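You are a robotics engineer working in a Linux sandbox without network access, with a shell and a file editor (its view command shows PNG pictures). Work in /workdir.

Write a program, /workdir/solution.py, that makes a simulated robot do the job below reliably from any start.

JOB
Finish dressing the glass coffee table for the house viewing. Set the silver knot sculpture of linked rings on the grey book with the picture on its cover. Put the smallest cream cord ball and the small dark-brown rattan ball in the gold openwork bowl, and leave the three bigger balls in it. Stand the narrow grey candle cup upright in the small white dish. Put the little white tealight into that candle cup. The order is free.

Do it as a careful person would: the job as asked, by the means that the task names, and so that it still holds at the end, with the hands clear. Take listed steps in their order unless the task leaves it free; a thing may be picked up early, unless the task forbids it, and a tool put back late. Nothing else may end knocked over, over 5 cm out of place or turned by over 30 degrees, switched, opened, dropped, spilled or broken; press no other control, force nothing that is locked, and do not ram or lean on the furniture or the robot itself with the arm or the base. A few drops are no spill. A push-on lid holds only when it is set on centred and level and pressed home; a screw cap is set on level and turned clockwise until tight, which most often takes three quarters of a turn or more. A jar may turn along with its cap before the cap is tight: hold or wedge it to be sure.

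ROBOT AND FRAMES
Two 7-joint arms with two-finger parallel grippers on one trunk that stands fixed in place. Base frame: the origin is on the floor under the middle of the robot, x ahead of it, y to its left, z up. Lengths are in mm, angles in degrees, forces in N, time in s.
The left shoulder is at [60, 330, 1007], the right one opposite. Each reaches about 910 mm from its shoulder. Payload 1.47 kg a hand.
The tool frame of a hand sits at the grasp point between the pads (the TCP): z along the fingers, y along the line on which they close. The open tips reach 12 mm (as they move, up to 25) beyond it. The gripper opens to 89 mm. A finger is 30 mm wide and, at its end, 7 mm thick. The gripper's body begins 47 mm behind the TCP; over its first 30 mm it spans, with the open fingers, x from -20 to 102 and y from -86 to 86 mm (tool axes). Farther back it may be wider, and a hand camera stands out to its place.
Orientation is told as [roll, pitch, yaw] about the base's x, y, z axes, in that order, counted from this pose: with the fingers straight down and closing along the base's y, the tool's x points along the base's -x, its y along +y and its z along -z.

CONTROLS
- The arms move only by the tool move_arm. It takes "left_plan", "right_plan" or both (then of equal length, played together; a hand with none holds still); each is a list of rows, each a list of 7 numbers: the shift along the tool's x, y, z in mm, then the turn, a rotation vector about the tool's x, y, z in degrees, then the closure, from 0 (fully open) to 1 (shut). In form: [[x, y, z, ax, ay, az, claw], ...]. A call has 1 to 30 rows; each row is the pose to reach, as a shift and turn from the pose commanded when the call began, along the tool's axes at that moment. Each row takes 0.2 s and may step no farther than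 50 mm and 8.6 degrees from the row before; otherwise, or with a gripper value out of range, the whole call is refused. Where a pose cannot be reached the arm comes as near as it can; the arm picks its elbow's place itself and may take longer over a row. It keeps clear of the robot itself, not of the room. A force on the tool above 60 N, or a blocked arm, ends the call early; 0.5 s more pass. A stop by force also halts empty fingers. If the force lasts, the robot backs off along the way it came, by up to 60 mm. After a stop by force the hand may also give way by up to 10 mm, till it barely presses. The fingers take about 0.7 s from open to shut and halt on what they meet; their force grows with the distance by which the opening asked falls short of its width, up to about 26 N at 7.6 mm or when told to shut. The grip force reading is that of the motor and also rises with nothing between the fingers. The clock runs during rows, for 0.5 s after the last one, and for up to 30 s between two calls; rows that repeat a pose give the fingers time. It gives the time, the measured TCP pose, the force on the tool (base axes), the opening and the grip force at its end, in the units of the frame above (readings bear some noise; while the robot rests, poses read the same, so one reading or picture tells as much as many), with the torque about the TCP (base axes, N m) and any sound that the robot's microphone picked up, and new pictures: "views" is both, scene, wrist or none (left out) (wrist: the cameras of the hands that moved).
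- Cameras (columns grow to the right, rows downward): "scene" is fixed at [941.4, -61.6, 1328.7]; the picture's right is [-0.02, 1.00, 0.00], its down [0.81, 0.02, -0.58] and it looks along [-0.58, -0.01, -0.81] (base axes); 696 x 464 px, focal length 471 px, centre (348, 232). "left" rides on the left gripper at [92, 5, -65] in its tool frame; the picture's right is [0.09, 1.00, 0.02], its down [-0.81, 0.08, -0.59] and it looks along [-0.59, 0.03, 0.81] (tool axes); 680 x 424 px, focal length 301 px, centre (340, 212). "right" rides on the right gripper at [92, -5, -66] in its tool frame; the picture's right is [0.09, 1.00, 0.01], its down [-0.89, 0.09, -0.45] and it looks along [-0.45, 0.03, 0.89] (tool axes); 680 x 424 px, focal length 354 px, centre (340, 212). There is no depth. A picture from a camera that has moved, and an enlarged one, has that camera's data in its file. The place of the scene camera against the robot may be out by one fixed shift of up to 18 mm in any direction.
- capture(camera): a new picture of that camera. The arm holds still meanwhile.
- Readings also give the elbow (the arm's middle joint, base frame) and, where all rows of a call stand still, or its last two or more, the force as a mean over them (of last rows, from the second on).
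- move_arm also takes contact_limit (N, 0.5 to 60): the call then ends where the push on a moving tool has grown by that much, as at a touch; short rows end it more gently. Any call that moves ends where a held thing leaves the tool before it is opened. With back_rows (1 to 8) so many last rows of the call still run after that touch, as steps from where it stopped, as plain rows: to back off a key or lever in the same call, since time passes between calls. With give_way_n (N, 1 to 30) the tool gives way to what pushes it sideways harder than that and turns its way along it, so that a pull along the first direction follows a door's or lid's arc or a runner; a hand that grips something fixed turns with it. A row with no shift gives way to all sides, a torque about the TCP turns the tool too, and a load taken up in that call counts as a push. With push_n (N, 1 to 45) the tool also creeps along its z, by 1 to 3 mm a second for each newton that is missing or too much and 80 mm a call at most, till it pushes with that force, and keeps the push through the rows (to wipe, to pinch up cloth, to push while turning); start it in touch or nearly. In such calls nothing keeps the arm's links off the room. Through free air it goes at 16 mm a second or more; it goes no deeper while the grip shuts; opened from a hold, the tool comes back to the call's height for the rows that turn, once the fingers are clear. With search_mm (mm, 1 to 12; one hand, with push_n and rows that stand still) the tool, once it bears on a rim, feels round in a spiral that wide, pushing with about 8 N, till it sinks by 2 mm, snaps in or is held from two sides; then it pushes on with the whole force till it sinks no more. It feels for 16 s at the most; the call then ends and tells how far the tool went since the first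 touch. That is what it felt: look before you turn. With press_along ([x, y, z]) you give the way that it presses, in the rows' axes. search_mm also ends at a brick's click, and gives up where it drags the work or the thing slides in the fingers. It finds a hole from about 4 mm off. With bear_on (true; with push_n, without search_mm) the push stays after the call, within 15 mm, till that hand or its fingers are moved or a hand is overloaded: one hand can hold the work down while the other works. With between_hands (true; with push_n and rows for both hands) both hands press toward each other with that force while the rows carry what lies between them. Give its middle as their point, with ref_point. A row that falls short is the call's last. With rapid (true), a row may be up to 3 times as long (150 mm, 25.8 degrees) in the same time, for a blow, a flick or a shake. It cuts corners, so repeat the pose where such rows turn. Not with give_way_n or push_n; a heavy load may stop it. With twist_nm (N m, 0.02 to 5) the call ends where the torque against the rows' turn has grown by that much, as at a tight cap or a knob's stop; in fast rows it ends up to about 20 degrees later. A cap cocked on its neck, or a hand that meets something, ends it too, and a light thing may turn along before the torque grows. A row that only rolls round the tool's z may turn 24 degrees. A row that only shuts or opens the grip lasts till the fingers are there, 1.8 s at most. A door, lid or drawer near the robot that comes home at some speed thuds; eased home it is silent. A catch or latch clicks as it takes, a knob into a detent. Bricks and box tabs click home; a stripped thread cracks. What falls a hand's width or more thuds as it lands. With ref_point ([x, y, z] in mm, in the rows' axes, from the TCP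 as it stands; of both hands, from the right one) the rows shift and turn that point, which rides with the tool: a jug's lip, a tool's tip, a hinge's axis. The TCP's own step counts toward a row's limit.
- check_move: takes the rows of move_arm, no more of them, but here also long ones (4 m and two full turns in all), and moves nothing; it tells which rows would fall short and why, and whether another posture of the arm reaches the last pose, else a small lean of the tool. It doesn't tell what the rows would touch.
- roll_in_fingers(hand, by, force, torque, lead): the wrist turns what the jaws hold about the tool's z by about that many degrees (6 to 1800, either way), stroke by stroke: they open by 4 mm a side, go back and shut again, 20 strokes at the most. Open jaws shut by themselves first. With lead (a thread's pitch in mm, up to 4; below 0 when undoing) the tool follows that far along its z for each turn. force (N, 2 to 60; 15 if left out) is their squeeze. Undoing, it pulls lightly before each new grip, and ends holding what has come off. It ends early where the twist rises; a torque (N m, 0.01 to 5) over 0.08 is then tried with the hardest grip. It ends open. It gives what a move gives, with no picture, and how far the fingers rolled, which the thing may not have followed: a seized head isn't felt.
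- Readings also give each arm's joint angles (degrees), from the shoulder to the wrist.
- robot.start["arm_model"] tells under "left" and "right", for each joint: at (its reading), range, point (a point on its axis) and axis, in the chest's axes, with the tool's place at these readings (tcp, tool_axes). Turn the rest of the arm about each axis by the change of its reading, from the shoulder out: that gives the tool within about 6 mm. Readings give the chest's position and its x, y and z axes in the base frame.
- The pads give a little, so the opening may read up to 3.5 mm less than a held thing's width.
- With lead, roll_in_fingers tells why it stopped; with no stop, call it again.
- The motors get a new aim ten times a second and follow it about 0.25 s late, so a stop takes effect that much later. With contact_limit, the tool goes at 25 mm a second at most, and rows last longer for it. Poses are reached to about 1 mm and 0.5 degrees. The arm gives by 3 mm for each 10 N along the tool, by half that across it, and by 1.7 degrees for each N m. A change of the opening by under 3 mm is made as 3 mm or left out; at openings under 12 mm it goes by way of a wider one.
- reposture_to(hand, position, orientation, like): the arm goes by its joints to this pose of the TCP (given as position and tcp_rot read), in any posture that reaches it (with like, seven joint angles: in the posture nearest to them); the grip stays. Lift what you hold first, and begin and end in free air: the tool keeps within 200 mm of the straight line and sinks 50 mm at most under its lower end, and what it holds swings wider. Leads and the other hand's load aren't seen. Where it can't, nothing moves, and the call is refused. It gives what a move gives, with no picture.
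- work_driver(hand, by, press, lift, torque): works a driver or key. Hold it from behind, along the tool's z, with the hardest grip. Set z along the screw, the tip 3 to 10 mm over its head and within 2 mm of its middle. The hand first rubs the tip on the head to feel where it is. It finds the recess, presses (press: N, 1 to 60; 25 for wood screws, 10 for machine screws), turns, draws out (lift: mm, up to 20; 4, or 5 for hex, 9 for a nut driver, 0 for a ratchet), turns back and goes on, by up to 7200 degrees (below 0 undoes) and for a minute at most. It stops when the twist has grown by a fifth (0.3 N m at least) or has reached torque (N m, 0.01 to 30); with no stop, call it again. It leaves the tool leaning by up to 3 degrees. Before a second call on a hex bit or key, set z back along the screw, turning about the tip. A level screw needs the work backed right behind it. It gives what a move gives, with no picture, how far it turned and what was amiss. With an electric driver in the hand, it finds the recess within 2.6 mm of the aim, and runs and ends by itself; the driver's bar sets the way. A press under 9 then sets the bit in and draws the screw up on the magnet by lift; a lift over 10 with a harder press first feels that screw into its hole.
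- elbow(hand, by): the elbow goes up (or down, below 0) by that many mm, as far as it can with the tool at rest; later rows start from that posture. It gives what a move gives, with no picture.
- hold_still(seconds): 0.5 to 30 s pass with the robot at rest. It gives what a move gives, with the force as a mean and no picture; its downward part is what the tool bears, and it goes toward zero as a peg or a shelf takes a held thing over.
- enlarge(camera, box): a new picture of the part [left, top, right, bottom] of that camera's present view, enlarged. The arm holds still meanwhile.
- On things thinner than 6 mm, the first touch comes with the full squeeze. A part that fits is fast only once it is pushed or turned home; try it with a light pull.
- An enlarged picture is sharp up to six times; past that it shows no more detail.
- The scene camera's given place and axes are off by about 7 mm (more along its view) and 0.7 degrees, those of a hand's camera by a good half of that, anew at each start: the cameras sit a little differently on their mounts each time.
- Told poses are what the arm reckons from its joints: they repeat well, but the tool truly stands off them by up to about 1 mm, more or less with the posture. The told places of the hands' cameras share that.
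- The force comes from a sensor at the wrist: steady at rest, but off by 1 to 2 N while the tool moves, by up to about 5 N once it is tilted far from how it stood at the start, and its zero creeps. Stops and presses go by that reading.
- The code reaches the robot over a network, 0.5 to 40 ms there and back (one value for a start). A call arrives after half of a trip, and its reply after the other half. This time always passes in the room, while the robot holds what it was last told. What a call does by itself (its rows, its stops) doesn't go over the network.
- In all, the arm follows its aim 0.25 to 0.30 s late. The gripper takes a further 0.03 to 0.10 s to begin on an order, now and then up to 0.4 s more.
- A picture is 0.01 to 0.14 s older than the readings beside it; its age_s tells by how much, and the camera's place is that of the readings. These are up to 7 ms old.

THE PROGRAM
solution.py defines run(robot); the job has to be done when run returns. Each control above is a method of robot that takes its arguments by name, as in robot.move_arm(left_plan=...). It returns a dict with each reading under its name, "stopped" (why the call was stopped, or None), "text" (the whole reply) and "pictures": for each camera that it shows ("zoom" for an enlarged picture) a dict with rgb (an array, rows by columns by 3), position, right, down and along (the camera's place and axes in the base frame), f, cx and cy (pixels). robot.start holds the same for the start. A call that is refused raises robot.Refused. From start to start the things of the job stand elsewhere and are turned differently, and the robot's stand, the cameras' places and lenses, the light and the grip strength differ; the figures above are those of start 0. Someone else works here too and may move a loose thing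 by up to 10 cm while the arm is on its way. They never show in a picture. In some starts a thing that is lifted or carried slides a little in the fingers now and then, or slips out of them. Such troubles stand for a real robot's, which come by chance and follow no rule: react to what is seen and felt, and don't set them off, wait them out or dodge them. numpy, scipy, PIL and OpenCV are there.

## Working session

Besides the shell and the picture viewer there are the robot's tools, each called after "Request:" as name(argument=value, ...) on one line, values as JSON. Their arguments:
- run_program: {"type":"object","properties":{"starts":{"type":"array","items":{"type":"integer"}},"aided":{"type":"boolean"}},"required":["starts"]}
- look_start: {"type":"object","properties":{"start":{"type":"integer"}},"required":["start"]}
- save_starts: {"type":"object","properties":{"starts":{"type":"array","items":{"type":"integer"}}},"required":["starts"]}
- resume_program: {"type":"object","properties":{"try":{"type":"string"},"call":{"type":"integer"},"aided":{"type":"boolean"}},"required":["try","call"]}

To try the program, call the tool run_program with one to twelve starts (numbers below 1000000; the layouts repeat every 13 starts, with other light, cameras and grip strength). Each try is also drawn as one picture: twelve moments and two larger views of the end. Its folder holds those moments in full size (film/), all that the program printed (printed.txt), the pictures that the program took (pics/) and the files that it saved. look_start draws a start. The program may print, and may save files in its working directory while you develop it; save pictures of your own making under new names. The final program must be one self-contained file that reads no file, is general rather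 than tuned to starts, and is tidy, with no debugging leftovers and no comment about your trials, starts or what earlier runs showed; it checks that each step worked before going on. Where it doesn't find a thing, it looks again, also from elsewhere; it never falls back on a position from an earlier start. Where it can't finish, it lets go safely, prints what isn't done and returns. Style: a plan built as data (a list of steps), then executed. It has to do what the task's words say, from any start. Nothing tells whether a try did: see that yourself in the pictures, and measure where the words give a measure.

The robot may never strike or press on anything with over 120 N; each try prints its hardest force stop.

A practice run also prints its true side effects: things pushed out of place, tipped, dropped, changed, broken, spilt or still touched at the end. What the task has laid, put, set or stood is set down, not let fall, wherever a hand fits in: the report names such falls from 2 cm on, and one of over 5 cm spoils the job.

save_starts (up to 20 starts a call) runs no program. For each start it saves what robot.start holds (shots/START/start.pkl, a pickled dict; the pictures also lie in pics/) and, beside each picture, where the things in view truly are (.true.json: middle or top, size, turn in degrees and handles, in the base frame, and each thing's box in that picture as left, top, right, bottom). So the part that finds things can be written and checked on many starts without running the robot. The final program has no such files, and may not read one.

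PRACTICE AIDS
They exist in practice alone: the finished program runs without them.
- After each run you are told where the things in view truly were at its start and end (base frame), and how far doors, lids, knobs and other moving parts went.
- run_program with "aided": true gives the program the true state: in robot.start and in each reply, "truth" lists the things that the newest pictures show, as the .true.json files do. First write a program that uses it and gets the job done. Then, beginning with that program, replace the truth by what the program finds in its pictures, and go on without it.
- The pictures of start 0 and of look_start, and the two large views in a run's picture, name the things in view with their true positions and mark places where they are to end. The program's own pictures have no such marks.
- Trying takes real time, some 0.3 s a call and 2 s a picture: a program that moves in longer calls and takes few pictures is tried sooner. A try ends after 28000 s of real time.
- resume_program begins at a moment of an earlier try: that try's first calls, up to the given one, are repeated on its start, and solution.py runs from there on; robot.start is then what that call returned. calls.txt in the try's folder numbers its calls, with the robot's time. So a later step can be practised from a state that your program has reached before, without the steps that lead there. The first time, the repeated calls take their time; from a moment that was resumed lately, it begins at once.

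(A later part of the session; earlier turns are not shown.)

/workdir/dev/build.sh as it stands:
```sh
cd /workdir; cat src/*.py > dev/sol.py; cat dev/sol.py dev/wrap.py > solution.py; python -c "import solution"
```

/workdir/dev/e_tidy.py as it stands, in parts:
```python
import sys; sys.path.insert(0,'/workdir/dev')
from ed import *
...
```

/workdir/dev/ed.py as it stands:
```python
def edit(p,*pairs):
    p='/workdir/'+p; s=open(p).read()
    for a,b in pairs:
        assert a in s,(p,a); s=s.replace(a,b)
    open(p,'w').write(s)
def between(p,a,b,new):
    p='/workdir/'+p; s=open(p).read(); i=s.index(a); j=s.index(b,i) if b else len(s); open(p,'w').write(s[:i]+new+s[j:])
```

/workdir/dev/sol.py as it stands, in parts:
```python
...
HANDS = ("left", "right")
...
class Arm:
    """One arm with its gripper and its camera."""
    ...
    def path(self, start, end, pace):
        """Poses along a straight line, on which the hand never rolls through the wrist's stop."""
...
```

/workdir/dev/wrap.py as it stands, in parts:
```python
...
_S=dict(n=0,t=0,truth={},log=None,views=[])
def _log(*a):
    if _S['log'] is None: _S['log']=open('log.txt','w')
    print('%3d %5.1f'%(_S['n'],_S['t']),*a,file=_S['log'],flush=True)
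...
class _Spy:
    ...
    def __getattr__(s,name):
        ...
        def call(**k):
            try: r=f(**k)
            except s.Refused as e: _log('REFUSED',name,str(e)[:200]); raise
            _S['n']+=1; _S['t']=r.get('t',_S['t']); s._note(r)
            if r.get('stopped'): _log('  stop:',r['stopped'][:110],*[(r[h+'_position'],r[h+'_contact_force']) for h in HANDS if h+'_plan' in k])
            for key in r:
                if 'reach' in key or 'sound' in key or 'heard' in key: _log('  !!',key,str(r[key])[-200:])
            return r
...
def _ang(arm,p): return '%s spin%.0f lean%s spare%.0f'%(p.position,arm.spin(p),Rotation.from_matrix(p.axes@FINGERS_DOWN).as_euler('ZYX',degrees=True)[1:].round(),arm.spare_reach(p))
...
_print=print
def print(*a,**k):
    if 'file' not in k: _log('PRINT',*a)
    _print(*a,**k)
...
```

Request:
run_program(starts=[200,201,202,203,204,205,206,207,208,209,210,211])

```text
start 200: the program crashed; ended at 496 s after 332 calls; force stops 0; side effects: votive is still touched; picture: runs/023_start200/film.png
truly, at the start (base frame, mm): knot sculpture middle [495.0, -246.0, 431.0], turned 1.0 degrees; grey design book middle [476.0, -49.0, 436.0], turned -85.0 degrees; small cotton cord ball middle [660.0, 50.0, 420.0], turned 174.0 degrees; small rattan ball middle [289.0, 62.0, 419.0], turned 173.0 degrees; narrow candle cup middle [680.0, -137.0, 431.0], turned -72.0 degrees; trinket dish top [290.0, -190.0, 397.0], turned -81.0 degrees; tealight middle [688.0, -30.0, 397.0], turned 78.0 degrees; votive top [680.0, -137.0, 393.0], turned -72.0 degrees; medium twine ball middle [471.0, 273.0, 462.0], turned -138.0 degrees; medium cotton cord ball middle [483.0, 355.0, 463.0], turned -141.0 degrees; openwork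 bowl middle [452.0, 317.0, 458.0], turned -135.0 degrees; medium cotton cord ball middle [404.0, 322.0, 462.0], turned -133.0 degrees
truly, at the end (base frame, mm): knot sculpture middle [495.0, -246.0, 431.0], turned 1.0 degrees; grey design book middle [476.0, -49.0, 436.0], turned -85.0 degrees; small cotton cord ball middle [423.0, 396.0, 480.0], turned -49.0 degrees; openwork bowl top [452.0, 318.0, 418.0], turned -135.0 degrees; small rattan ball middle [535.0, 306.0, 476.0], turned -138.0 degrees; narrow candle cup middle [290.0, -190.0, 526.0], turned -63.0 degrees; trinket dish top [290.0, -190.0, 397.0], turned -81.0 degrees; tealight middle [688.0, -30.0, 397.0], turned 78.0 degrees; votive top [290.0, -191.0, 488.0], turned -63.0 degrees; trinket dish middle [290.0, -190.0, 400.0], turned -81.0 degrees; grey design book cover middle [477.0, -49.0, 445.0], turned to -0.0 degrees (shut 0.0, open 175.0); black photo book cover middle [489.0, -27.0, 424.0], turned to -0.0 degrees (shut 0.0, open 175.0); black photo book middle [491.0, -27.0, 407.0], turned 94.0 degrees; medium cotton cord ball middle [483.0, 355.0, 463.0], turned -141.0 degrees; medium cotton cord ball middle [404.0, 323.0, 462.0], turned -133.0 degrees; openwork bowl middle [452.0, 318.0, 458.0], turned -135.0 degrees
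truly, parts that move: black photo book cover turns from 0 (shut) to 175 (open) degrees: -0 at the start, -0 to -0 on the way, -0 at the end; grey design book cover turns from 0 (shut) to 175 (open) degrees: -0 at the start, -0 to -0 on the way, -0 at the end
^^
  File "solution.py", line 1196, in transfer
    self.deliver(arm, hold, step, station)
    ~~~~~~~~~~~~^^^^^^^^^^^^^^^^^^^^^^^^^^
  File "solution.py", line 1177, in deliver
    self.set_down(arm, hold, rest)
    ~~~~~~~~~~~~~^^^^^^^^^^^^^^^^^
  File "solution.py", line 1148, in set_down
    arm.follow([rest.shifted(4 * UP)], 3, contact_limit=max(3.0, weight))
    ~~~~~~~~~~^^^^^^^^^^^^^^^^^^^^^^^^^^^^^^^^^^^^^^^^^^^^^^^^^^^^^^^^^^^
  File "solution.py", line 650, in follow
    if self.play([self.pose.row_to(pose) for pose in poses[first:first + 24]], **options):
       ~~~~~~~~~^^^^^^^^^^^^^^^^^^^^^^^^^^^^^^^^^^^^^^^^^^^^^^^^^^^^^^^^^^^^^^^^^^^^^^^^^
  File "solution.py", line 643, in play
    self.reading = self.robot.move_arm(**{f"{self.hand}_plan": plan}, **options)
                   ~~~~~~~~~~~~~~~~~~~^^^^^^^^^^^^^^^^^^^^^^^^^^^^^^^^^^^^^^^^^^
           ~~~~~~~~~~~~^^
Refused: row 1 steps farther than a row can; nothing moved

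During handling of the above exception, another exception occurred:

Traceback (most recent call last):
  File "solution.py", line 1245, in run
    job.carry_out(step)
    ~~~~~~~~~~~~~^^^^^^
  File "solution.py", line 1231, in carry_out
    self.free_hands()
    ~~~~~~~~~~~~~~~^^
  File "solution.py", line 1207, in free_hands
    arm.follow([arm.pose.at_height(self.room.table + 15)], 4, contact_limit=5)
    ~~~~~~~~~~^^^^^^^^^^^^^^^^^^^^^^^^^^^^^^^^^^^^^^^^^^^^^^^^^^^^^^^^^^^^^^^^
  File "solution.py", line 650, in follow
    if self.play([self.pose.row_to(pose) for pose in poses[first:first + 24]], **options):
       ~~~~~~~~~^^^^^^^^^^^^^^^^^^^^^^^^^^^^^^^^^^^^^^^^^^^^^^^^^^^^^^^^^^^^^^^^^^^^^^^^^
  File "solution.py", line 643, in play
    self.reading = self.robot.move_arm(**{f"{self.hand}_plan": plan}, **options)
                   ~~~~~~~~~~~~~~~~~~~^^^^^^^^^^^^^^^^^^^^^^^^^^^^^^^^^^^^^^^^^^
Refused: row 1 steps farther than a row can; nothing moved

start 201: the program ran to its end; ended at 429 s after 276 calls; force stops 0; side effects: none; picture: runs/023_start201/film.png
truly, at the start (base frame, mm): knot sculpture middle [530.0, -289.0, 448.0], turned -4.0 degrees; grey design book middle [522.0, -93.0, 453.0], turned -81.0 degrees; small cotton cord ball middle [732.0, 60.0, 436.0], turned -94.0 degrees; openwork bowl top [546.0, 297.0, 435.0], turned 70.0 degrees; small rattan ball middle [303.0, 34.0, 436.0], turned 143.0 degrees; narrow candle cup middle [724.0, -281.0, 448.0], turned -17.0 degrees; trinket dish top [311.0, -85.0, 413.0], turned -106.0 degrees; tealight middle [706.0, -184.0, 414.0], turned -161.0 degrees; medium cotton cord ball middle [535.0, 250.0, 480.0], turned 65.0 degrees; medium cotton cord ball middle [591.0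, 313.0, 479.0], turned 72.0 degrees; openwork bowl middle [546.0, 297.0, 474.0], turned 70.0 degrees; medium twine ball middle [510.0, 328.0, 478.0], turned 67.0 degrees; grey design book cover middle [524.0, -93.0, 462.0], turned to -0.0 degrees (shut 0.0, open 175.0); glass coffee table middle [530.0, 95.0, 210.0], turned -94.0 degrees; black photo book cover middle [514.0, -86.0, 441.0], turned to -0.0 degrees (shut 0.0, open 175.0); black photo book middle [516.0, -86.0, 424.0], turned 89.0 degrees
truly, at the end (base frame, mm): knot sculpture middle [521.0, -92.0, 505.0], turned 99.0 degrees; grey design book middle [522.0, -93.0, 453.0], turned -81.0 degrees; small cotton cord ball middle [607.0, 239.0, 493.0], turned -100.0 degrees; small rattan ball middle [466.0, 268.0, 492.0], turned -148.0 degrees; narrow candle cup middle [313.0, -84.0, 455.0], turned 23.0 degrees; trinket dish top [311.0, -85.0, 413.0], turned -106.0 degrees; tealight middle [315.0, -87.0, 425.0], turned -134.0 degrees; votive top [313.0, -84.0, 417.0], turned 23.0 degrees; medium twine ball middle [511.0, 325.0, 478.0], turned 67.0 degrees; openwork bowl middle [546.0, 293.0, 474.0], turned 70.0 degrees; medium cotton cord ball middle [592.0, 310.0, 479.0], turned 73.0 degrees; medium cotton cord ball middle [535.0, 246.0, 480.0], turned 55.0 degrees
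truly, parts that move: grey design book cover turns from 0 (shut) to 175 (open) degrees: -0 at the start, -0 to -0 on the way, -0 at the end; black photo book cover turns from 0 (shut) to 175 (open) degrees: -0 at the start, -0 to -0 on the way, -0 at the end

start 202: the program ran to its end; ended at 375 s after 246 calls; force stops 0; side effects: none; picture: runs/023_start202/film.png
truly, at the start (base frame, mm): knot sculpture middle [465.0, -263.0, 423.0], turned -7.0 degrees; grey design book middle [475.0, -64.0, 428.0], turned -93.0 degrees; small cotton cord ball middle [676.0, 66.0, 409.0], turned -97.0 degrees; openwork bowl top [498.0, 327.0, 407.0], turned 132.0 degrees; small rattan ball middle [308.0, 160.0, 408.0], turned -96.0 degrees; narrow candle cup middle [634.0, -280.0, 420.0], turned -97.0 degrees; trinket dish top [274.0, -44.0, 386.0], turned 6.0 degrees; tealight middle [639.0, -58.0, 387.0], turned -72.0 degrees; votive top [634.0, -280.0, 383.0], turned -97.0 degrees; medium cotton cord ball middle [533.0, 296.0, 451.0], turned 127.0 degrees; medium twine ball middle [455.0, 311.0, 449.0], turned 129.0 degrees; openwork bowl middle [498.0, 327.0, 445.0], turned 132.0 degrees; medium cotton cord ball middle [505.0, 373.0, 450.0], turned 134.0 degrees; grey design book cover middle [476.0, -64.0, 438.0], turned to -0.0 degrees (shut 0.0, open 175.0)
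truly, at the end (base frame, mm): knot sculpture middle [473.0, -64.0, 483.0], turned 107.0 degrees; grey design book middle [475.0, -64.0, 428.0], turned -93.0 degrees; small cotton cord ball middle [479.0, 245.0, 467.0], turned 169.0 degrees; openwork bowl top [499.0, 326.0, 407.0], turned 132.0 degrees; small rattan ball middle [572.0, 353.0, 462.0], turned -56.0 degrees; narrow candle cup middle [274.0, -43.0, 427.0], turned -47.0 degrees; trinket dish top [274.0, -44.0, 386.0], turned 6.0 degrees; tealight middle [274.0, -43.0, 397.0], turned -27.0 degrees; votive top [274.0, -43.0, 390.0], turned -47.0 degrees; medium cotton cord ball middle [505.0, 372.0, 449.0], turned 134.0 degrees; medium twine ball middle [455.0, 310.0, 449.0], turned 128.0 degrees; openwork bowl middle [499.0, 326.0, 445.0], turned 132.0 degrees; medium cotton cord ball middle [533.0, 295.0, 451.0], turned 128.0 degrees
truly, parts that move: grey design book cover turns from 0 (shut) to 175 (open) degrees: -0 at the start, -0 to -0 on the way, -0 at the end; black photo book cover turns from 0 (shut) to 175 (open) degrees: -0 at the start, -0 to -0 on the way, -0 at the end

start 203: the program ran to its end; ended at 459 s after 307 calls; force stops 0; side effects: none; picture: runs/023_start203/film.png
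truly, at the start (base frame, mm): knot sculpture middle [534.0, -301.0, 435.0], turned 2.0 degrees; grey design book middle [510.0, -108.0, 440.0], turned -162.0 degrees; small cotton cord ball middle [721.0, -58.0, 424.0], turned -65.0 degrees; small rattan ball middle [253.0, 10.0, 423.0], turned 100.0 degrees; narrow candle cup middle [707.0, -290.0, 435.0], turned -88.0 degrees; trinket dish top [309.0, -202.0, 401.0], turned 77.0 degrees; tealight middle [724.0, -198.0, 401.0], turned 83.0 degrees; votive top [707.0, -290.0, 397.0], turned -88.0 degrees; grey design book cover middle [511.0, -109.0, 450.0], turned to -0.0 degrees (shut 0.0, open 175.0); black photo book cover middle [522.0, -92.0, 428.0], turned to -0.0 degrees (shut 0.0, open 175.0); medium cotton cord ball middle [516.0, 213.0, 466.0], turned 11.0 degrees; black photo book middle [523.0, -94.0, 411.0], turned 9.0 degrees; trinket dish middle [309.0, -202.0, 404.0], turned 77.0 degrees
truly, at the end (base frame, mm): knot sculpture middle [510.0, -107.0, 493.0], turned 47.0 degrees; grey design book middle [510.0, -108.0, 440.0], turned -162.0 degrees; small cotton cord ball middle [465.0, 166.0, 481.0], turned -25.0 degrees; small rattan ball middle [560.0, 271.0, 479.0], turned 175.0 degrees; narrow candle cup middle [309.0, -201.0, 442.0], turned -57.0 degrees; trinket dish top [309.0, -202.0, 401.0], turned 77.0 degrees; votive top [309.0, -201.0, 404.0], turned -57.0 degrees; medium twine ball middle [493.0, 293.0, 466.0], turned 5.0 degrees; medium cotton cord ball middle [435.0, 234.0, 467.0], turned 4.0 degrees; openwork bowl middle [482.0, 246.0, 462.0], turned 8.0 degrees; medium cotton cord ball middle [518.0, 214.0, 466.0], turned 11.0 degrees
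truly, parts that move: grey design book cover turns from 0 (shut) to 175 (open) degrees: -0 at the start, -0 to -0 on the way, -0 at the end; black photo book cover turns from 0 (shut) to 175 (open) degrees: -0 at the start, -0 to -0 on the way, -0 at the end
put the tealight into the cup: the tealight is not where it was

start 204: the program ran to its end; ended at 372 s after 246 calls; force stops 0; side effects: none; picture: runs/023_start204/film.png
truly, at the start (base frame, mm): knot sculpture middle [394.0, -315.0, 435.0], turned 6.0 degrees; grey design book middle [486.0, -77.0, 440.0], turned 81.0 degrees; small cotton cord ball middle [656.0, 42.0, 422.0], turned -48.0 degrees; small rattan ball middle [254.0, -1.0, 421.0], turned 57.0 degrees; narrow candle cup middle [668.0, -296.0, 433.0], turned -147.0 degrees; trinket dish top [265.0, -167.0, 399.0], turned -85.0 degrees; tealight middle [665.0, -154.0, 399.0], turned 105.0 degrees; votive top [668.0, -296.0, 395.0], turned -147.0 degrees; grey design book cover middle [484.0, -76.0, 450.0], turned to -0.0 degrees (shut 0.0, open 175.0); black photo book cover middle [473.0, -93.0, 427.0], turned to -0.0 degrees (shut 0.0, open 175.0); black photo book middle [475.0, -94.0, 410.0], turned 81.0 degrees; medium cotton cord ball middle [398.0, 230.0, 466.0], turned 69.0 degrees
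truly, at the end (base frame, mm): knot sculpture middle [486.0, -77.0, 495.0], turned 100.0 degrees; grey design book middle [486.0, -77.0, 440.0], turned 81.0 degrees; small cotton cord ball middle [471.0, 235.0, 481.0], turned -59.0 degrees; small rattan ball middle [327.0, 255.0, 480.0], turned 145.0 degrees; narrow candle cup middle [265.0, -168.0, 441.0], turned -107.0 degrees; trinket dish top [265.0, -167.0, 399.0], turned -85.0 degrees; tealight middle [261.0, -172.0, 420.0], turned -111.0 degrees; votive top [265.0, -168.0, 402.0], turned -107.0 degrees; medium twine ball middle [368.0, 316.0, 464.0], turned 70.0 degrees; medium cotton cord ball middle [450.0, 305.0, 464.0], turned 77.0 degrees; openwork bowl middle [405.0, 287.0, 460.0], turned 74.0 degrees; medium cotton cord ball middle [397.0, 238.0, 466.0], turned 65.0 degrees
truly, parts that move: grey design book cover turns from 0 (shut) to 175 (open) degrees: -0 at the start, -0 to -0 on the way, -0 at the end; black photo book cover turns from 0 (shut) to 175 (open) degrees: -0 at the start, -0 to -0 on the way, -0 at the end

start 205: the program ran to its end; ended at 413 s after 275 calls; force stops 0; side effects: none; picture: runs/023_start205/film.png
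truly, at the start (base frame, mm): knot sculpture middle [560.0, -289.0, 432.0], turned -143.0 degrees; grey design book middle [508.0, -83.0, 437.0], turned -168.0 degrees; small cotton cord ball middle [702.0, 25.0, 422.0], turned 61.0 degrees; small rattan ball middle [308.0, 2.0, 421.0], turned 167.0 degrees; narrow candle cup middle [738.0, -150.0, 434.0], turned -143.0 degrees; trinket dish top [333.0, -179.0, 399.0], turned -121.0 degrees; tealight middle [705.0, -60.0, 399.0], turned -1.0 degrees; votive top [738.0, -150.0, 395.0], turned -143.0 degrees; grey design book cover middle [509.0, -85.0, 446.0], turned to -0.0 degrees (shut 0.0, open 175.0); black photo book cover middle [522.0, -89.0, 425.0], turned to -0.0 degrees (shut 0.0, open 175.0); medium cotton cord ball middle [490.0, 278.0, 466.0], turned 174.0 degrees; black photo book middle [522.0, -87.0, 409.0], turned -166.0 degrees; medium twine ball middle [423.0, 228.0, 465.0], turned 176.0 degrees; trinket dish middle [333.0, -179.0, 402.0], turned -121.0 degrees; openwork bowl middle [441.0, 272.0, 461.0], turned 180.0 degrees
truly, at the end (base frame, mm): knot sculpture middle [509.0, -81.0, 488.0], turned -139.0 degrees; grey design book middle [508.0, -83.0, 437.0], turned -168.0 degrees; small cotton cord ball middle [492.0, 205.0, 480.0], turned 6.0 degrees; small rattan ball middle [358.0, 263.0, 478.0], turned -133.0 degrees; narrow candle cup middle [333.0, -180.0, 441.0], turned -113.0 degrees; trinket dish top [333.0, -179.0, 399.0], turned -121.0 degrees; tealight middle [332.0, -179.0, 410.0], turned 0.0 degrees; votive top [333.0, -180.0, 402.0], turned -113.0 degrees; medium cotton cord ball middle [410.0, 312.0, 465.0], turned -178.0 degrees; medium cotton cord ball middle [490.0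, 278.0, 467.0], turned 176.0 degrees; openwork bowl middle [441.0, 272.0, 461.0], turned 180.0 degrees; medium twine ball middle [422.0, 229.0, 465.0], turned 176.0 degrees
truly, parts that move: grey design book cover turns from 0 (shut) to 175 (open) degrees: -0 at the start, -0 to -0 on the way, -0 at the end; black photo book cover turns from 0 (shut) to 175 (open) degrees: -0 at the start, -0 to -0 on the way, -0 at the end

start 206: the program ran to its end; ended at 370 s after 246 calls; force stops 0; side effects: none; picture: runs/023_start206/film.png
truly, at the start (base frame, mm): knot sculpture middle [496.0, -241.0, 436.0], turned 0.0 degrees; grey design book middle [478.0, -40.0, 441.0], turned -97.0 degrees; small cotton cord ball middle [684.0, 92.0, 423.0], turned -36.0 degrees; openwork bowl top [453.0, 348.0, 421.0], turned 2.0 degrees; small rattan ball middle [260.0, 49.0, 422.0], turned 114.0 degrees; narrow candle cup middle [670.0, -236.0, 434.0], turned -90.0 degrees; trinket dish top [267.0, -94.0, 399.0], turned -179.0 degrees; tealight middle [683.0, -21.0, 400.0], turned 153.0 degrees; votive top [670.0, -236.0, 396.0], turned -90.0 degrees; medium cotton cord ball middle [485.0, 312.0, 465.0], turned 4.0 degrees; grey design book cover middle [480.0, -40.0, 450.0], turned to -0.0 degrees (shut 0.0, open 175.0); openwork bowl middle [453.0, 348.0, 460.0], turned 2.0 degrees; medium cotton cord ball middle [405.0, 341.0, 466.0], turned -3.0 degrees; medium twine ball middle [469.0, 392.0, 464.0], turned -1.0 degrees; black photo book cover middle [485.0, -21.0, 428.0], turned to -0.0 degrees (shut 0.0, open 175.0)
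truly, at the end (base frame, mm): knot sculpture middle [478.0, -40.0, 495.0], turned 114.0 degrees; grey design book middle [478.0, -40.0, 441.0], turned -97.0 degrees; small cotton cord ball middle [399.0, 412.0, 480.0], turned -76.0 degrees; small rattan ball middle [534.0, 363.0, 479.0], turned 167.0 degrees; narrow candle cup middle [267.0, -93.0, 441.0], turned -51.0 degrees; trinket dish top [267.0, -94.0, 399.0], turned -179.0 degrees; votive top [267.0, -93.0, 403.0], turned -51.0 degrees; medium twine ball middle [469.0, 392.0, 464.0], turned -2.0 degrees; medium cotton cord ball middle [405.0, 340.0, 466.0], turned 1.0 degrees; openwork bowl middle [453.0, 348.0, 460.0], turned 2.0 degrees; medium cotton cord ball middle [485.0, 311.0, 465.0], turned 4.0 degrees
truly, parts that move: grey design book cover turns from 0 (shut) to 175 (open) degrees: -0 at the start, -0 to -0 on the way, -0 at the end; black photo book cover turns from 0 (shut) to 175 (open) degrees: -0 at the start, -0 to -0 on the way, -0 at the end

start 207: the program ran to its end; ended at 396 s after 250 calls; force stops 0; side effects: none; picture: runs/023_start207/film.png
truly, at the start (base frame, mm): knot sculpture middle [470.0, -206.0, 425.0], turned 167.0 degrees; grey design book middle [501.0, 17.0, 430.0], turned -95.0 degrees; small cotton cord ball middle [675.0, 108.0, 415.0], turned -94.0 degrees; small rattan ball middle [303.0, 185.0, 414.0], turned -94.0 degrees; narrow candle cup middle [667.0, -218.0, 426.0], turned -31.0 degrees; trinket dish top [273.0, 39.0, 392.0], turned 162.0 degrees; tealight middle [666.0, 17.0, 392.0], turned 126.0 degrees; votive top [667.0, -218.0, 388.0], turned -31.0 degrees; medium cotton cord ball middle [496.0, 299.0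, 459.0], turned 90.0 degrees; openwork bowl middle [486.0, 348.0, 454.0], turned 96.0 degrees; medium cotton cord ball middle [521.0, 382.0, 458.0], turned 98.0 degrees; medium twine ball middle [440.0, 361.0, 457.0], turned 92.0 degrees; grey design book cover middle [503.0, 17.0, 439.0], turned to -0.0 degrees (shut 0.0, open 175.0); black photo book cover middle [488.0, 1.0, 418.0], turned to -0.0 degrees (shut 0.0, open 175.0); glass coffee table middle [480.0, 143.0, 195.0], turned -94.0 degrees; black photo book middle [490.0, 1.0, 402.0], turned 83.0 degrees
truly, at the end (base frame, mm): knot sculpture middle [501.0, 18.0, 482.0], turned 115.0 degrees; grey design book middle [501.0, 17.0, 430.0], turned -95.0 degrees; small cotton cord ball middle [467.0, 429.0, 472.0], turned 27.0 degrees; small rattan ball middle [566.0, 324.0, 471.0], turned -4.0 degrees; narrow candle cup middle [274.0, 39.0, 434.0], turned 19.0 degrees; trinket dish top [273.0, 39.0, 392.0], turned 162.0 degrees; votive top [274.0, 39.0, 395.0], turned 19.0 degrees; medium twine ball middle [439.0, 360.0, 458.0], turned 91.0 degrees; medium cotton cord ball middle [521.0, 382.0, 458.0], turned 98.0 degrees; openwork bowl middle [486.0, 348.0, 454.0], turned 96.0 degrees; medium cotton cord ball middle [496.0, 299.0, 459.0], turned 91.0 degrees
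truly, parts that move: grey design book cover turns from 0 (shut) to 175 (open) degrees: -0 at the start, -0 to -0 on the way, -0 at the end; black photo book cover turns from 0 (shut) to 175 (open) degrees: -0 at the start, -0 to -0 on the way, -0 at the end

start 208: the program ran to its end; ended at 332 s after 214 calls; force stops 0; side effects: none; picture: runs/023_start208/film.png
truly, at the start (base frame, mm): knot sculpture middle [464.0, 248.0, 427.0], turned 180.0 degrees; grey design book middle [465.0, 34.0, 431.0], turned -91.0 degrees; small cotton cord ball middle [282.0, -62.0, 415.0], turned 100.0 degrees; openwork bowl top [497.0, -310.0, 413.0], turned -156.0 degrees; small rattan ball middle [667.0, -151.0, 414.0], turned 90.0 degrees; narrow candle cup middle [280.0, 156.0, 426.0], turned -166.0 degrees; trinket dish top [684.0, 161.0, 391.0], turned -170.0 degrees; tealight middle [313.0, 49.0, 391.0], turned -97.0 degrees; votive top [280.0, 156.0, 387.0], turned -166.0 degrees; medium cotton cord ball middle [540.0, -285.0, 460.0], turned -162.0 degrees; medium cotton cord ball middle [452.0, -287.0, 459.0], turned -154.0 degrees; openwork bowl middle [497.0, -310.0, 454.0], turned -156.0 degrees; medium twine ball middle [498.0, -359.0, 458.0], turned -159.0 degrees; grey design book cover middle [466.0, 34.0, 441.0], turned to -0.0 degrees (shut 0.0, open 175.0); black photo book cover middle [476.0, 26.0, 419.0], turned to -0.0 degrees (shut 0.0, open 175.0); glass coffee table middle [489.0, -122.0, 194.0], turned 90.0 degrees
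truly, at the end (base frame, mm): knot sculpture middle [465.0, 34.0, 486.0], turned -122.0 degrees; grey design book middle [465.0, 34.0, 431.0], turned -91.0 degrees; small cotton cord ball middle [575.0, -351.0, 476.0], turned 16.0 degrees; small rattan ball middle [425.0, -354.0, 474.0], turned 107.0 degrees; narrow candle cup middle [684.0, 161.0, 434.0], turned -147.0 degrees; medium twine ball middle [498.0, -358.0, 458.0], turned -159.0 degrees; medium cotton cord ball middle [453.0, -286.0, 459.0], turned -152.0 degrees; openwork bowl middle [497.0, -310.0, 454.0], turned -156.0 degrees; medium cotton cord ball middle [540.0, -284.0, 460.0], turned -162.0 degrees
truly, parts that move: grey design book cover turns from 0 (shut) to 175 (open) degrees: -0 at the start, -0 to -0 on the way, -0 at the end; black photo book cover turns from 0 (shut) to 175 (open) degrees: -0 at the start, -0 to -0 on the way, -0 at the end

start 209: the program ran to its end; ended at 422 s after 275 calls; force stops 0; side effects: none; picture: runs/023_start209/film.png
truly, at the start (base frame, mm): knot sculpture middle [453.0, -276.0, 430.0], turned -4.0 degrees; grey design book middle [450.0, -72.0, 435.0], turned -91.0 degrees; small cotton cord ball middle [668.0, 160.0, 419.0], turned 0.0 degrees; small rattan ball middle [276.0, 2.0, 418.0], turned -86.0 degrees; narrow candle cup middle [623.0, -176.0, 430.0], turned 69.0 degrees; trinket dish top [260.0, -128.0, 395.0], turned -94.0 degrees; tealight middle [667.0, -34.0, 396.0], turned 32.0 degrees; votive top [623.0, -176.0, 392.0], turned 69.0 degrees; medium cotton cord ball middle [504.0, 318.0, 462.0], turned 81.0 degrees; medium cotton cord ball middle [456.0, 246.0, 463.0], turned 73.0 degrees;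 openwork bowl middle [461.0, 295.0, 458.0], turned 79.0 degrees; grey design book cover middle [452.0, -72.0, 444.0], turned to -0.0 degrees (shut 0.0, open 175.0); medium twine ball middle [420.0, 321.0, 462.0], turned 75.0 degrees
truly, at the end (base frame, mm): knot sculpture middle [449.0, -72.0, 488.0], turned 109.0 degrees; grey design book middle [450.0, -72.0, 435.0], turned -91.0 degrees; small cotton cord ball middle [465.0, 379.0, 477.0], turned 87.0 degrees; small rattan ball middle [530.0, 248.0, 475.0], turned -71.0 degrees; narrow candle cup middle [260.0, -127.0, 438.0], turned 101.0 degrees; trinket dish top [260.0, -128.0, 395.0], turned -94.0 degrees; tealight middle [265.0, -129.0, 407.0], turned 53.0 degrees; votive top [260.0, -127.0, 399.0], turned 101.0 degrees; medium twine ball middle [420.0, 321.0, 462.0], turned 75.0 degrees; medium cotton cord ball middle [504.0, 318.0, 462.0], turned 80.0 degrees; openwork bowl middle [461.0, 295.0, 458.0], turned 79.0 degrees; medium cotton cord ball middle [456.0, 246.0, 463.0], turned 73.0 degrees
truly, parts that move: grey design book cover turns from 0 (shut) to 175 (open) degrees: -0 at the start, -0 to -0 on the way, -0 at the end; black photo book cover turns from 0 (shut) to 175 (open) degrees: -0 at the start, -0 to -0 on the way, -0 at the end
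stand the candle cup in the dish: the candle cup is not where it was

start 210: the program crashed; ended at 259 s after 166 calls; force stops 0; side effects: votive is still touched; picture: runs/023_start210/film.png
truly, at the start (base frame, mm): knot sculpture middle [525.0, 264.0, 435.0], turned 174.0 degrees; grey design book middle [538.0, 71.0, 440.0], turned 85.0 degrees; small cotton cord ball middle [304.0, -71.0, 422.0], turned 84.0 degrees; small rattan ball middle [682.0, -162.0, 422.0], turned 84.0 degrees; narrow candle cup middle [330.0, 251.0, 434.0], turned 75.0 degrees; trinket dish top [742.0, 178.0, 400.0], turned -77.0 degrees; tealight middle [347.0, 78.0, 400.0], turned -11.0 degrees; votive top [330.0, 251.0, 396.0], turned 75.0 degrees; medium cotton cord ball middle [525.0, -259.0, 466.0], turned -154.0 degrees; openwork bowl middle [487.0, -288.0, 460.0], turned -149.0 degrees; medium cotton cord ball middle [442.0, -273.0, 465.0], turned -147.0 degrees; medium twine ball middle [495.0, -335.0, 464.0], turned -152.0 degrees; grey design book cover middle [537.0, 72.0, 450.0], turned to -0.0 degrees (shut 0.0, open 175.0); black photo book cover middle [514.0, 51.0, 428.0], turned to -0.0 degrees (shut 0.0, open 175.0); glass coffee table middle [511.0, -116.0, 199.0], turned 84.0 degrees; black photo book middle [512.0, 51.0, 411.0], turned -95.0 degrees
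truly, at the end (base frame, mm): knot sculpture middle [525.0, 264.0, 435.0], turned 174.0 degrees; grey design book middle [538.0, 71.0, 440.0], turned 85.0 degrees; small cotton cord ball middle [476.0, -202.0, 478.0], turned 140.0 degrees; small rattan ball middle [566.0, -313.0, 479.0], turned 65.0 degrees; narrow candle cup middle [681.0, 179.0, 546.0], turned 85.0 degrees; trinket dish top [742.0, 178.0, 400.0], turned -77.0 degrees; tealight middle [347.0, 78.0, 400.0], turned -11.0 degrees; trinket dish middle [742.0, 178.0, 403.0], turned -77.0 degrees; grey design book cover middle [537.0, 72.0, 450.0], turned to -0.0 degrees (shut 0.0, open 175.0); black photo book cover middle [514.0, 51.0, 428.0], turned to -0.0 degrees (shut 0.0, open 175.0); black photo book middle [512.0, 51.0, 411.0], turned -95.0 degrees; medium twine ball middle [497.0, -329.0, 464.0], turned -153.0 degrees; medium cotton cord ball middle [443.0, -268.0, 464.0], turned -143.0 degrees; openwork bowl middle [489.0, -282.0, 460.0], turned -148.0 degrees; medium cotton cord ball middle [528.0, -253.0, 466.0], turned -158.0 degrees; glass coffee table middle [511.0, -116.0, 199.0], turned 84.0 degrees
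truly, parts that move: grey design book cover turns from 0 (shut) to 175 (open) degrees: -0 at the start, -0 to -0 on the way, -0 at the end; black photo book cover turns from 0 (shut) to 175 (open) degrees: -0 at the start, -0 to -0 on the way, -0 at the end
^^
  File "solution.py", line 1196, in transfer
    self.deliver(arm, hold, step, station)
    ~~~~~~~~~~~~^^^^^^^^^^^^^^^^^^^^^^^^^^
  File "solution.py", line 1177, in deliver
    self.set_down(arm, hold, rest)
    ~~~~~~~~~~~~~^^^^^^^^^^^^^^^^^
  File "solution.py", line 1148, in set_down
    arm.follow([rest.shifted(4 * UP)], 3, contact_limit=max(3.0, weight))
    ~~~~~~~~~~^^^^^^^^^^^^^^^^^^^^^^^^^^^^^^^^^^^^^^^^^^^^^^^^^^^^^^^^^^^
  File "solution.py", line 650, in follow
    if self.play([self.pose.row_to(pose) for pose in poses[first:first + 24]], **options):
       ~~~~~~~~~^^^^^^^^^^^^^^^^^^^^^^^^^^^^^^^^^^^^^^^^^^^^^^^^^^^^^^^^^^^^^^^^^^^^^^^^^
  File "solution.py", line 643, in play
    self.reading = self.robot.move_arm(**{f"{self.hand}_plan": plan}, **options)
                   ~~~~~~~~~~~~~~~~~~~^^^^^^^^^^^^^^^^^^^^^^^^^^^^^^^^^^^^^^^^^^
           ~~~~~~~~~~~~^^
Refused: row 1 steps farther than a row can; nothing moved

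During handling of the above exception, another exception occurred:

Traceback (most recent call last):
  File "solution.py", line 1245, in run
    job.carry_out(step)
    ~~~~~~~~~~~~~^^^^^^
  File "solution.py", line 1231, in carry_out
    self.free_hands()
    ~~~~~~~~~~~~~~~^^
  File "solution.py", line 1207, in free_hands
    arm.follow([arm.pose.at_height(self.room.table + 15)], 4, contact_limit=5)
    ~~~~~~~~~~^^^^^^^^^^^^^^^^^^^^^^^^^^^^^^^^^^^^^^^^^^^^^^^^^^^^^^^^^^^^^^^^
  File "solution.py", line 650, in follow
    if self.play([self.pose.row_to(pose) for pose in poses[first:first + 24]], **options):
       ~~~~~~~~~^^^^^^^^^^^^^^^^^^^^^^^^^^^^^^^^^^^^^^^^^^^^^^^^^^^^^^^^^^^^^^^^^^^^^^^^^
  File "solution.py", line 643, in play
    self.reading = self.robot.move_arm(**{f"{self.hand}_plan": plan}, **options)
                   ~~~~~~~~~~~~~~~~~~~^^^^^^^^^^^^^^^^^^^^^^^^^^^^^^^^^^^^^^^^^^
Refused: row 1 steps farther than a row can; nothing moved

start 211: the program ran to its end; ended at 417 s after 277 calls; force stops 0; side effects: none; picture: runs/023_start211/film.png
truly, at the start (base frame, mm): knot sculpture middle [510.0, -250.0, 426.0], turned -175.0 degrees; grey design book middle [486.0, -17.0, 430.0], turned -98.0 degrees; small cotton cord ball middle [686.0, -44.0, 416.0], turned 170.0 degrees; small rattan ball middle [318.0, 49.0, 416.0], turned -103.0 degrees; narrow candle cup middle [704.0, -224.0, 428.0], turned -86.0 degrees; trinket dish top [306.0, -184.0, 393.0], turned 85.0 degrees; tealight middle [718.0, -135.0, 393.0], turned -23.0 degrees; votive top [704.0, -224.0, 389.0], turned -86.0 degrees; grey design book cover middle [488.0, -18.0, 439.0], turned to -0.0 degrees (shut 0.0, open 175.0); black photo book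 cover middle [507.0, -17.0, 419.0], turned to -0.0 degrees (shut 0.0, open 175.0); medium cotton cord ball middle [517.0, 336.0, 460.0], turned 170.0 degrees; trinket dish middle [306.0, -184.0, 396.0], turned 85.0 degrees; medium twine ball middle [447.0, 291.0, 458.0], turned 173.0 degrees; black photo book middle [508.0, -17.0, 403.0], turned 82.0 degrees
truly, at the end (base frame, mm): knot sculpture middle [486.0, -17.0, 481.0], turned -78.0 degrees; grey design book middle [486.0, -17.0, 430.0], turned -98.0 degrees; small cotton cord ball middle [513.0, 257.0, 473.0], turned -79.0 degrees; small rattan ball middle [386.0, 328.0, 472.0], turned -51.0 degrees; narrow candle cup middle [305.0, -185.0, 435.0], turned -67.0 degrees; trinket dish top [306.0, -184.0, 393.0], turned 85.0 degrees; tealight middle [307.0, -182.0, 404.0], turned -21.0 degrees; votive top [305.0, -185.0, 396.0], turned -67.0 degrees; medium cotton cord ball middle [443.0, 372.0, 459.0], turned 179.0 degrees; openwork bowl middle [470.0, 330.0, 455.0], turned 175.0 degrees; medium cotton cord ball middle [518.0, 331.0, 460.0], turned 164.0 degrees; medium twine ball middle [446.0, 289.0, 458.0], turned 167.0 degrees
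truly, parts that move: grey design book cover turns from 0 (shut) to 175 (open) degrees: -0 at the start, -0 to -0 on the way, -0 at the end; black photo book cover turns from 0 (shut) to 175 (open) degrees: -0 at the start, -0 to -0 on the way, -0 at the end
put the tealight into the cup: the tealight is not where it was
```

```bash
cd /workdir && for s in 200 210; do echo == $s; cat runs/023_start$s/printed.txt | head -8; tail -22 runs/023_start$s/calls.txt | cut -c1-330; done
```

```text
== 200
stand the candle cup in the dish: the candle cup is not where it was
stand the candle cup in the dish: the right arm was stopped (stopped in row 5 (right hand): the held thing left the tool; the commanded pose is now the measured one)
stand the candle cup in the dish: the right arm was stopped (stopped in row 5 (right hand): the held thing left the tool; the commanded pose is now the measured one)
stand the candle cup in the dish: row 1 steps farther than a row can; nothing moved
Traceback (most recent call last):
  File "solution.py", line 1225, in carry_out
    self.transfer(step)
    ~~~~~~~~~~~~~^^^^^^
309 471.6 s move_arm
310 472.6 s hold_still
311 472.6 s capture
312 473.9 s move_arm
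313 474.8 s move_arm
314 478.4 s move_arm
315 479.7 s move_arm
316 480.7 s hold_still
317 480.7 s capture
318 482.1 s move_arm
319 483.6 s move_arm
320 487.5 s move_arm
321 488.5 s hold_still
322 488.5 s capture
323 490.4 s move_arm
324 491.4 s hold_still
325 491.4 s capture
326 492.5 s hold_still
327 493.5 s move_arm
328 494.4 s move_arm
329 495.4 s move_arm
330 496.1 s move_arm
== 210
stand the candle cup in the dish: the candle cup is not where it was
stand the candle cup in the dish: row 1 steps farther than a row can; nothing moved
Traceback (most recent call last):
  File "solution.py", line 1225, in carry_out
    self.transfer(step)
    ~~~~~~~~~~~~~^^^^^^
  File "solution.py", line 1196, in transfer
    self.deliver(arm, hold, step, station)
143 234.5 s hold_still
144 234.6 s capture
145 235.7 s move_arm
146 236.7 s hold_still
147 236.7 s capture
148 238.0 s move_arm
149 238.9 s move_arm
150 242.4 s move_arm
151 243.8 s move_arm
152 244.8 s hold_still
153 244.8 s capture
154 246.2 s move_arm
155 248.5 s move_arm
156 251.8 s move_arm
157 252.8 s hold_still
158 252.8 s capture
159 253.7 s move_arm
160 254.7 s hold_still
161 254.8 s capture
162 256.0 s hold_still
163 257.1 s move_arm
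164 258.5 s move_arm
```

View /workdir/runs/023_start210/film.png

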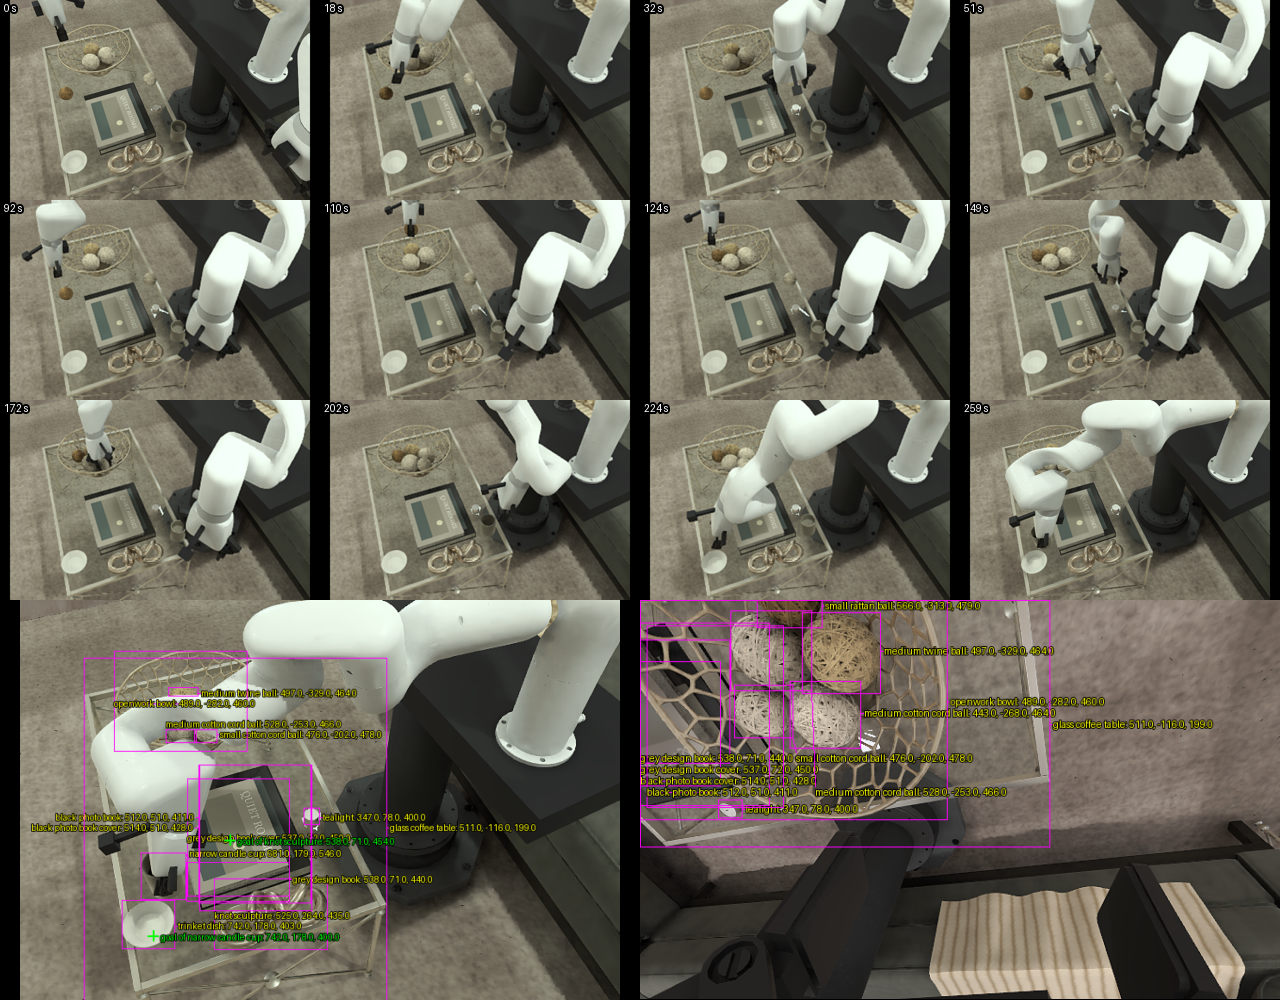

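```bash
cd /workdir && cp solution.py dev/sol_023.py && cat > solution.py <<'EOF'
def run(robot):
    print(robot.start["text"][:1500])
EOF
sed -n 112,145p runs/023_start210/calls.txt | tr '\n' ';'; ls runs/023_start210/pics | tail -24 | tr '\n' ' '
```

```text
112 191.6 s reposture_to;113 193.7 s move_arm;114 194.7 s hold_still;115 194.8 s capture;116 196.8 s move_arm;117 197.8 s hold_still;118 197.8 s capture;119 198.9 s move_arm;120 200.2 s move_arm;121 201.2 s move_arm;122 202.1 s move_arm;123 203.0 s move_arm;124 205.6 s move_arm;125 206.6 s hold_still;126 206.6 s capture;127 209.2 s move_arm;128 210.2 s hold_still;129 210.2 s capture;130 213.0 s move_arm;131 214.0 s hold_still;132 214.1 s capture;133 219.5 s move_arm;134 220.6 s hold_still;135 220.6 s capture;136 224.3 s move_arm;137 225.3 s hold_still;138 225.4 s capture;139 228.9 s move_arm;140 229.9 s hold_still;141 229.9 s capture;142 233.5 s move_arm;143 234.5 s hold_still;144 234.6 s capture;145 235.7 s move_arm;140_left.json 140_left.png 149_left.json 149_left.png 152_left.json 152_left.png 156_left.json 156_left.png 159_left.json 159_left.png 163_left.json 163_left.png 166_left.json 166_left.png 169_left.json 169_left.png 173_left.json 173_left.png 179_left.json 179_left.png 185_left.json 185_left.png 188_left.json 188_left.png 
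```

Request:
resume_program(try="023_start210", call=163)

```text
start 210: the program ran to its end; ended at 257 s after 0 calls; force stops 0; side effects: votive is still touched; picture: runs/024_start210/film.png
truly, at the start (base frame, mm): knot sculpture middle [525.0, 264.0, 435.0], turned 174.0 degrees; grey design book middle [538.0, 71.0, 440.0], turned 85.0 degrees; small cotton cord ball middle [304.0, -71.0, 422.0], turned 84.0 degrees; small rattan ball middle [682.0, -162.0, 422.0], turned 84.0 degrees; narrow candle cup middle [330.0, 251.0, 434.0], turned 75.0 degrees; trinket dish top [742.0, 178.0, 400.0], turned -77.0 degrees; tealight middle [347.0, 78.0, 400.0], turned -11.0 degrees; votive top [330.0, 251.0, 396.0], turned 75.0 degrees; medium cotton cord ball middle [525.0, -259.0, 466.0], turned -154.0 degrees; openwork bowl middle [487.0, -288.0, 460.0], turned -149.0 degrees; medium cotton cord ball middle [442.0, -273.0, 465.0], turned -147.0 degrees; medium twine ball middle [495.0, -335.0, 464.0], turned -152.0 degrees; grey design book cover middle [537.0, 72.0, 450.0], turned to -0.0 degrees (shut 0.0, open 175.0); black photo book cover middle [514.0, 51.0, 428.0], turned to -0.0 degrees (shut 0.0, open 175.0); glass coffee table middle [511.0, -116.0, 199.0], turned 84.0 degrees; black photo book middle [512.0, 51.0, 411.0], turned -95.0 degrees
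truly, at the end (base frame, mm): knot sculpture middle [525.0, 264.0, 435.0], turned 174.0 degrees; grey design book middle [538.0, 71.0, 440.0], turned 85.0 degrees; small cotton cord ball middle [476.0, -202.0, 478.0], turned 140.0 degrees; small rattan ball middle [566.0, -313.0, 479.0], turned 65.0 degrees; narrow candle cup middle [682.0, 178.0, 558.0], turned 85.0 degrees; trinket dish top [742.0, 178.0, 400.0], turned -77.0 degrees; tealight middle [347.0, 78.0, 400.0], turned -11.0 degrees; votive top [682.0, 178.0, 520.0], turned 85.0 degrees; trinket dish middle [742.0, 178.0, 403.0], turned -77.0 degrees; grey design book cover middle [537.0, 72.0, 450.0], turned to -0.0 degrees (shut 0.0, open 175.0); black photo book cover middle [514.0, 51.0, 428.0], turned to -0.0 degrees (shut 0.0, open 175.0); black photo book middle [512.0, 51.0, 411.0], turned -95.0 degrees; medium twine ball middle [497.0, -329.0, 464.0], turned -153.0 degrees; medium cotton cord ball middle [443.0, -268.0, 464.0], turned -143.0 degrees; openwork bowl middle [489.0, -282.0, 460.0], turned -148.0 degrees; medium cotton cord ball middle [528.0, -253.0, 466.0], turned -158.0 degrees
truly, parts that move: grey design book cover turns from 0 (shut) to 175 (open) degrees: -0 at the start, -0 to -0 on the way, -0 at the end; black photo book cover turns from 0 (shut) to 175 (open) degrees: -0 at the start, -0 to -0 on the way, -0 at the end
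t: 257.1
left_position: [682.3, 177.1, 574.9]
left_tcp_rot: [-0.2, 20.1, 170.1]
left_contact_force: [-1.0, 1.2, -1.5]
left_ft_torque: [-0.17, -0.15, -0.05]
left_width: 60.9
left_finger_force: 24.0
left_joint angles: [27.6, 102.0, -74.5, 33.5, -89.5, -52.2, 160.3]
left_elbow: [335.0, 244.0, 931.8]
left hand out of reach, approached as far as the arm can: row 2 (row 2: the arm is stretched; short by 4.0 mm and 0.0 degrees)
right_position: [400.1, -479.9, 760.3]
right_tcp_rot: [-0.1, 0.3, 156.1]
right_contact_force: [0.4, 0.0, 0.7]
right_ft_torque: [0.0, 0.07, 0.0]
right_width: 88.5
right_finger_force: 0.1
right_joint angles: [-23.6, 7.2, -0.2, 149.7, 0.3, 22.9, -0.2]
right_elbow: [140.9, -366.1, 1291.0]
left joints allow a turn about the tool's z of: [340.0, -10.0]
chest position: [-0.0, 0.2, 1006.9]
chest axes: [[1.0, 0.0, 0.0], [0.0, 1.0, 0.0], [0.0, 0.0, 1.0]]
```

```bash
cd /workdir && python - <<'EOF'
import sys; sys.path.insert(0,'/workdir/dev')
from ed import *
s=open('dev/wrap.py').read()
if 'joints.txt' not in s:
    edit('dev/wrap.py',
("""            if r.get('stopped'): _log(""","""            for h in HANDS:
                if h+'_plan' in k or k.get('hand')==h:
                    if h+'_position' in r:
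                        a=Arm(s._r,h); a.reading=r
                        with open('joints.txt','a') as fj: _print(_S['n'],name[:4],h[0],_ang(a,a.pose),'J',np.round(r[h+'_joint angles']).astype(int).tolist(),'E',np.round(r[h+'_elbow']).astype(int).tolist(),file=fj)
            if r.get('stopped'): _log("""))
EOF
sh dev/build.sh; tail -5 solution.py
```

```text
    try: _run(_Spy(robot))
    except Exception: _log(_tb.format_exc()); raise
    finally:
        _pickle.dump(_S['views'],open('views.pkl','wb'))
        _log('END cpu %.0f'%_time.process_time())
```

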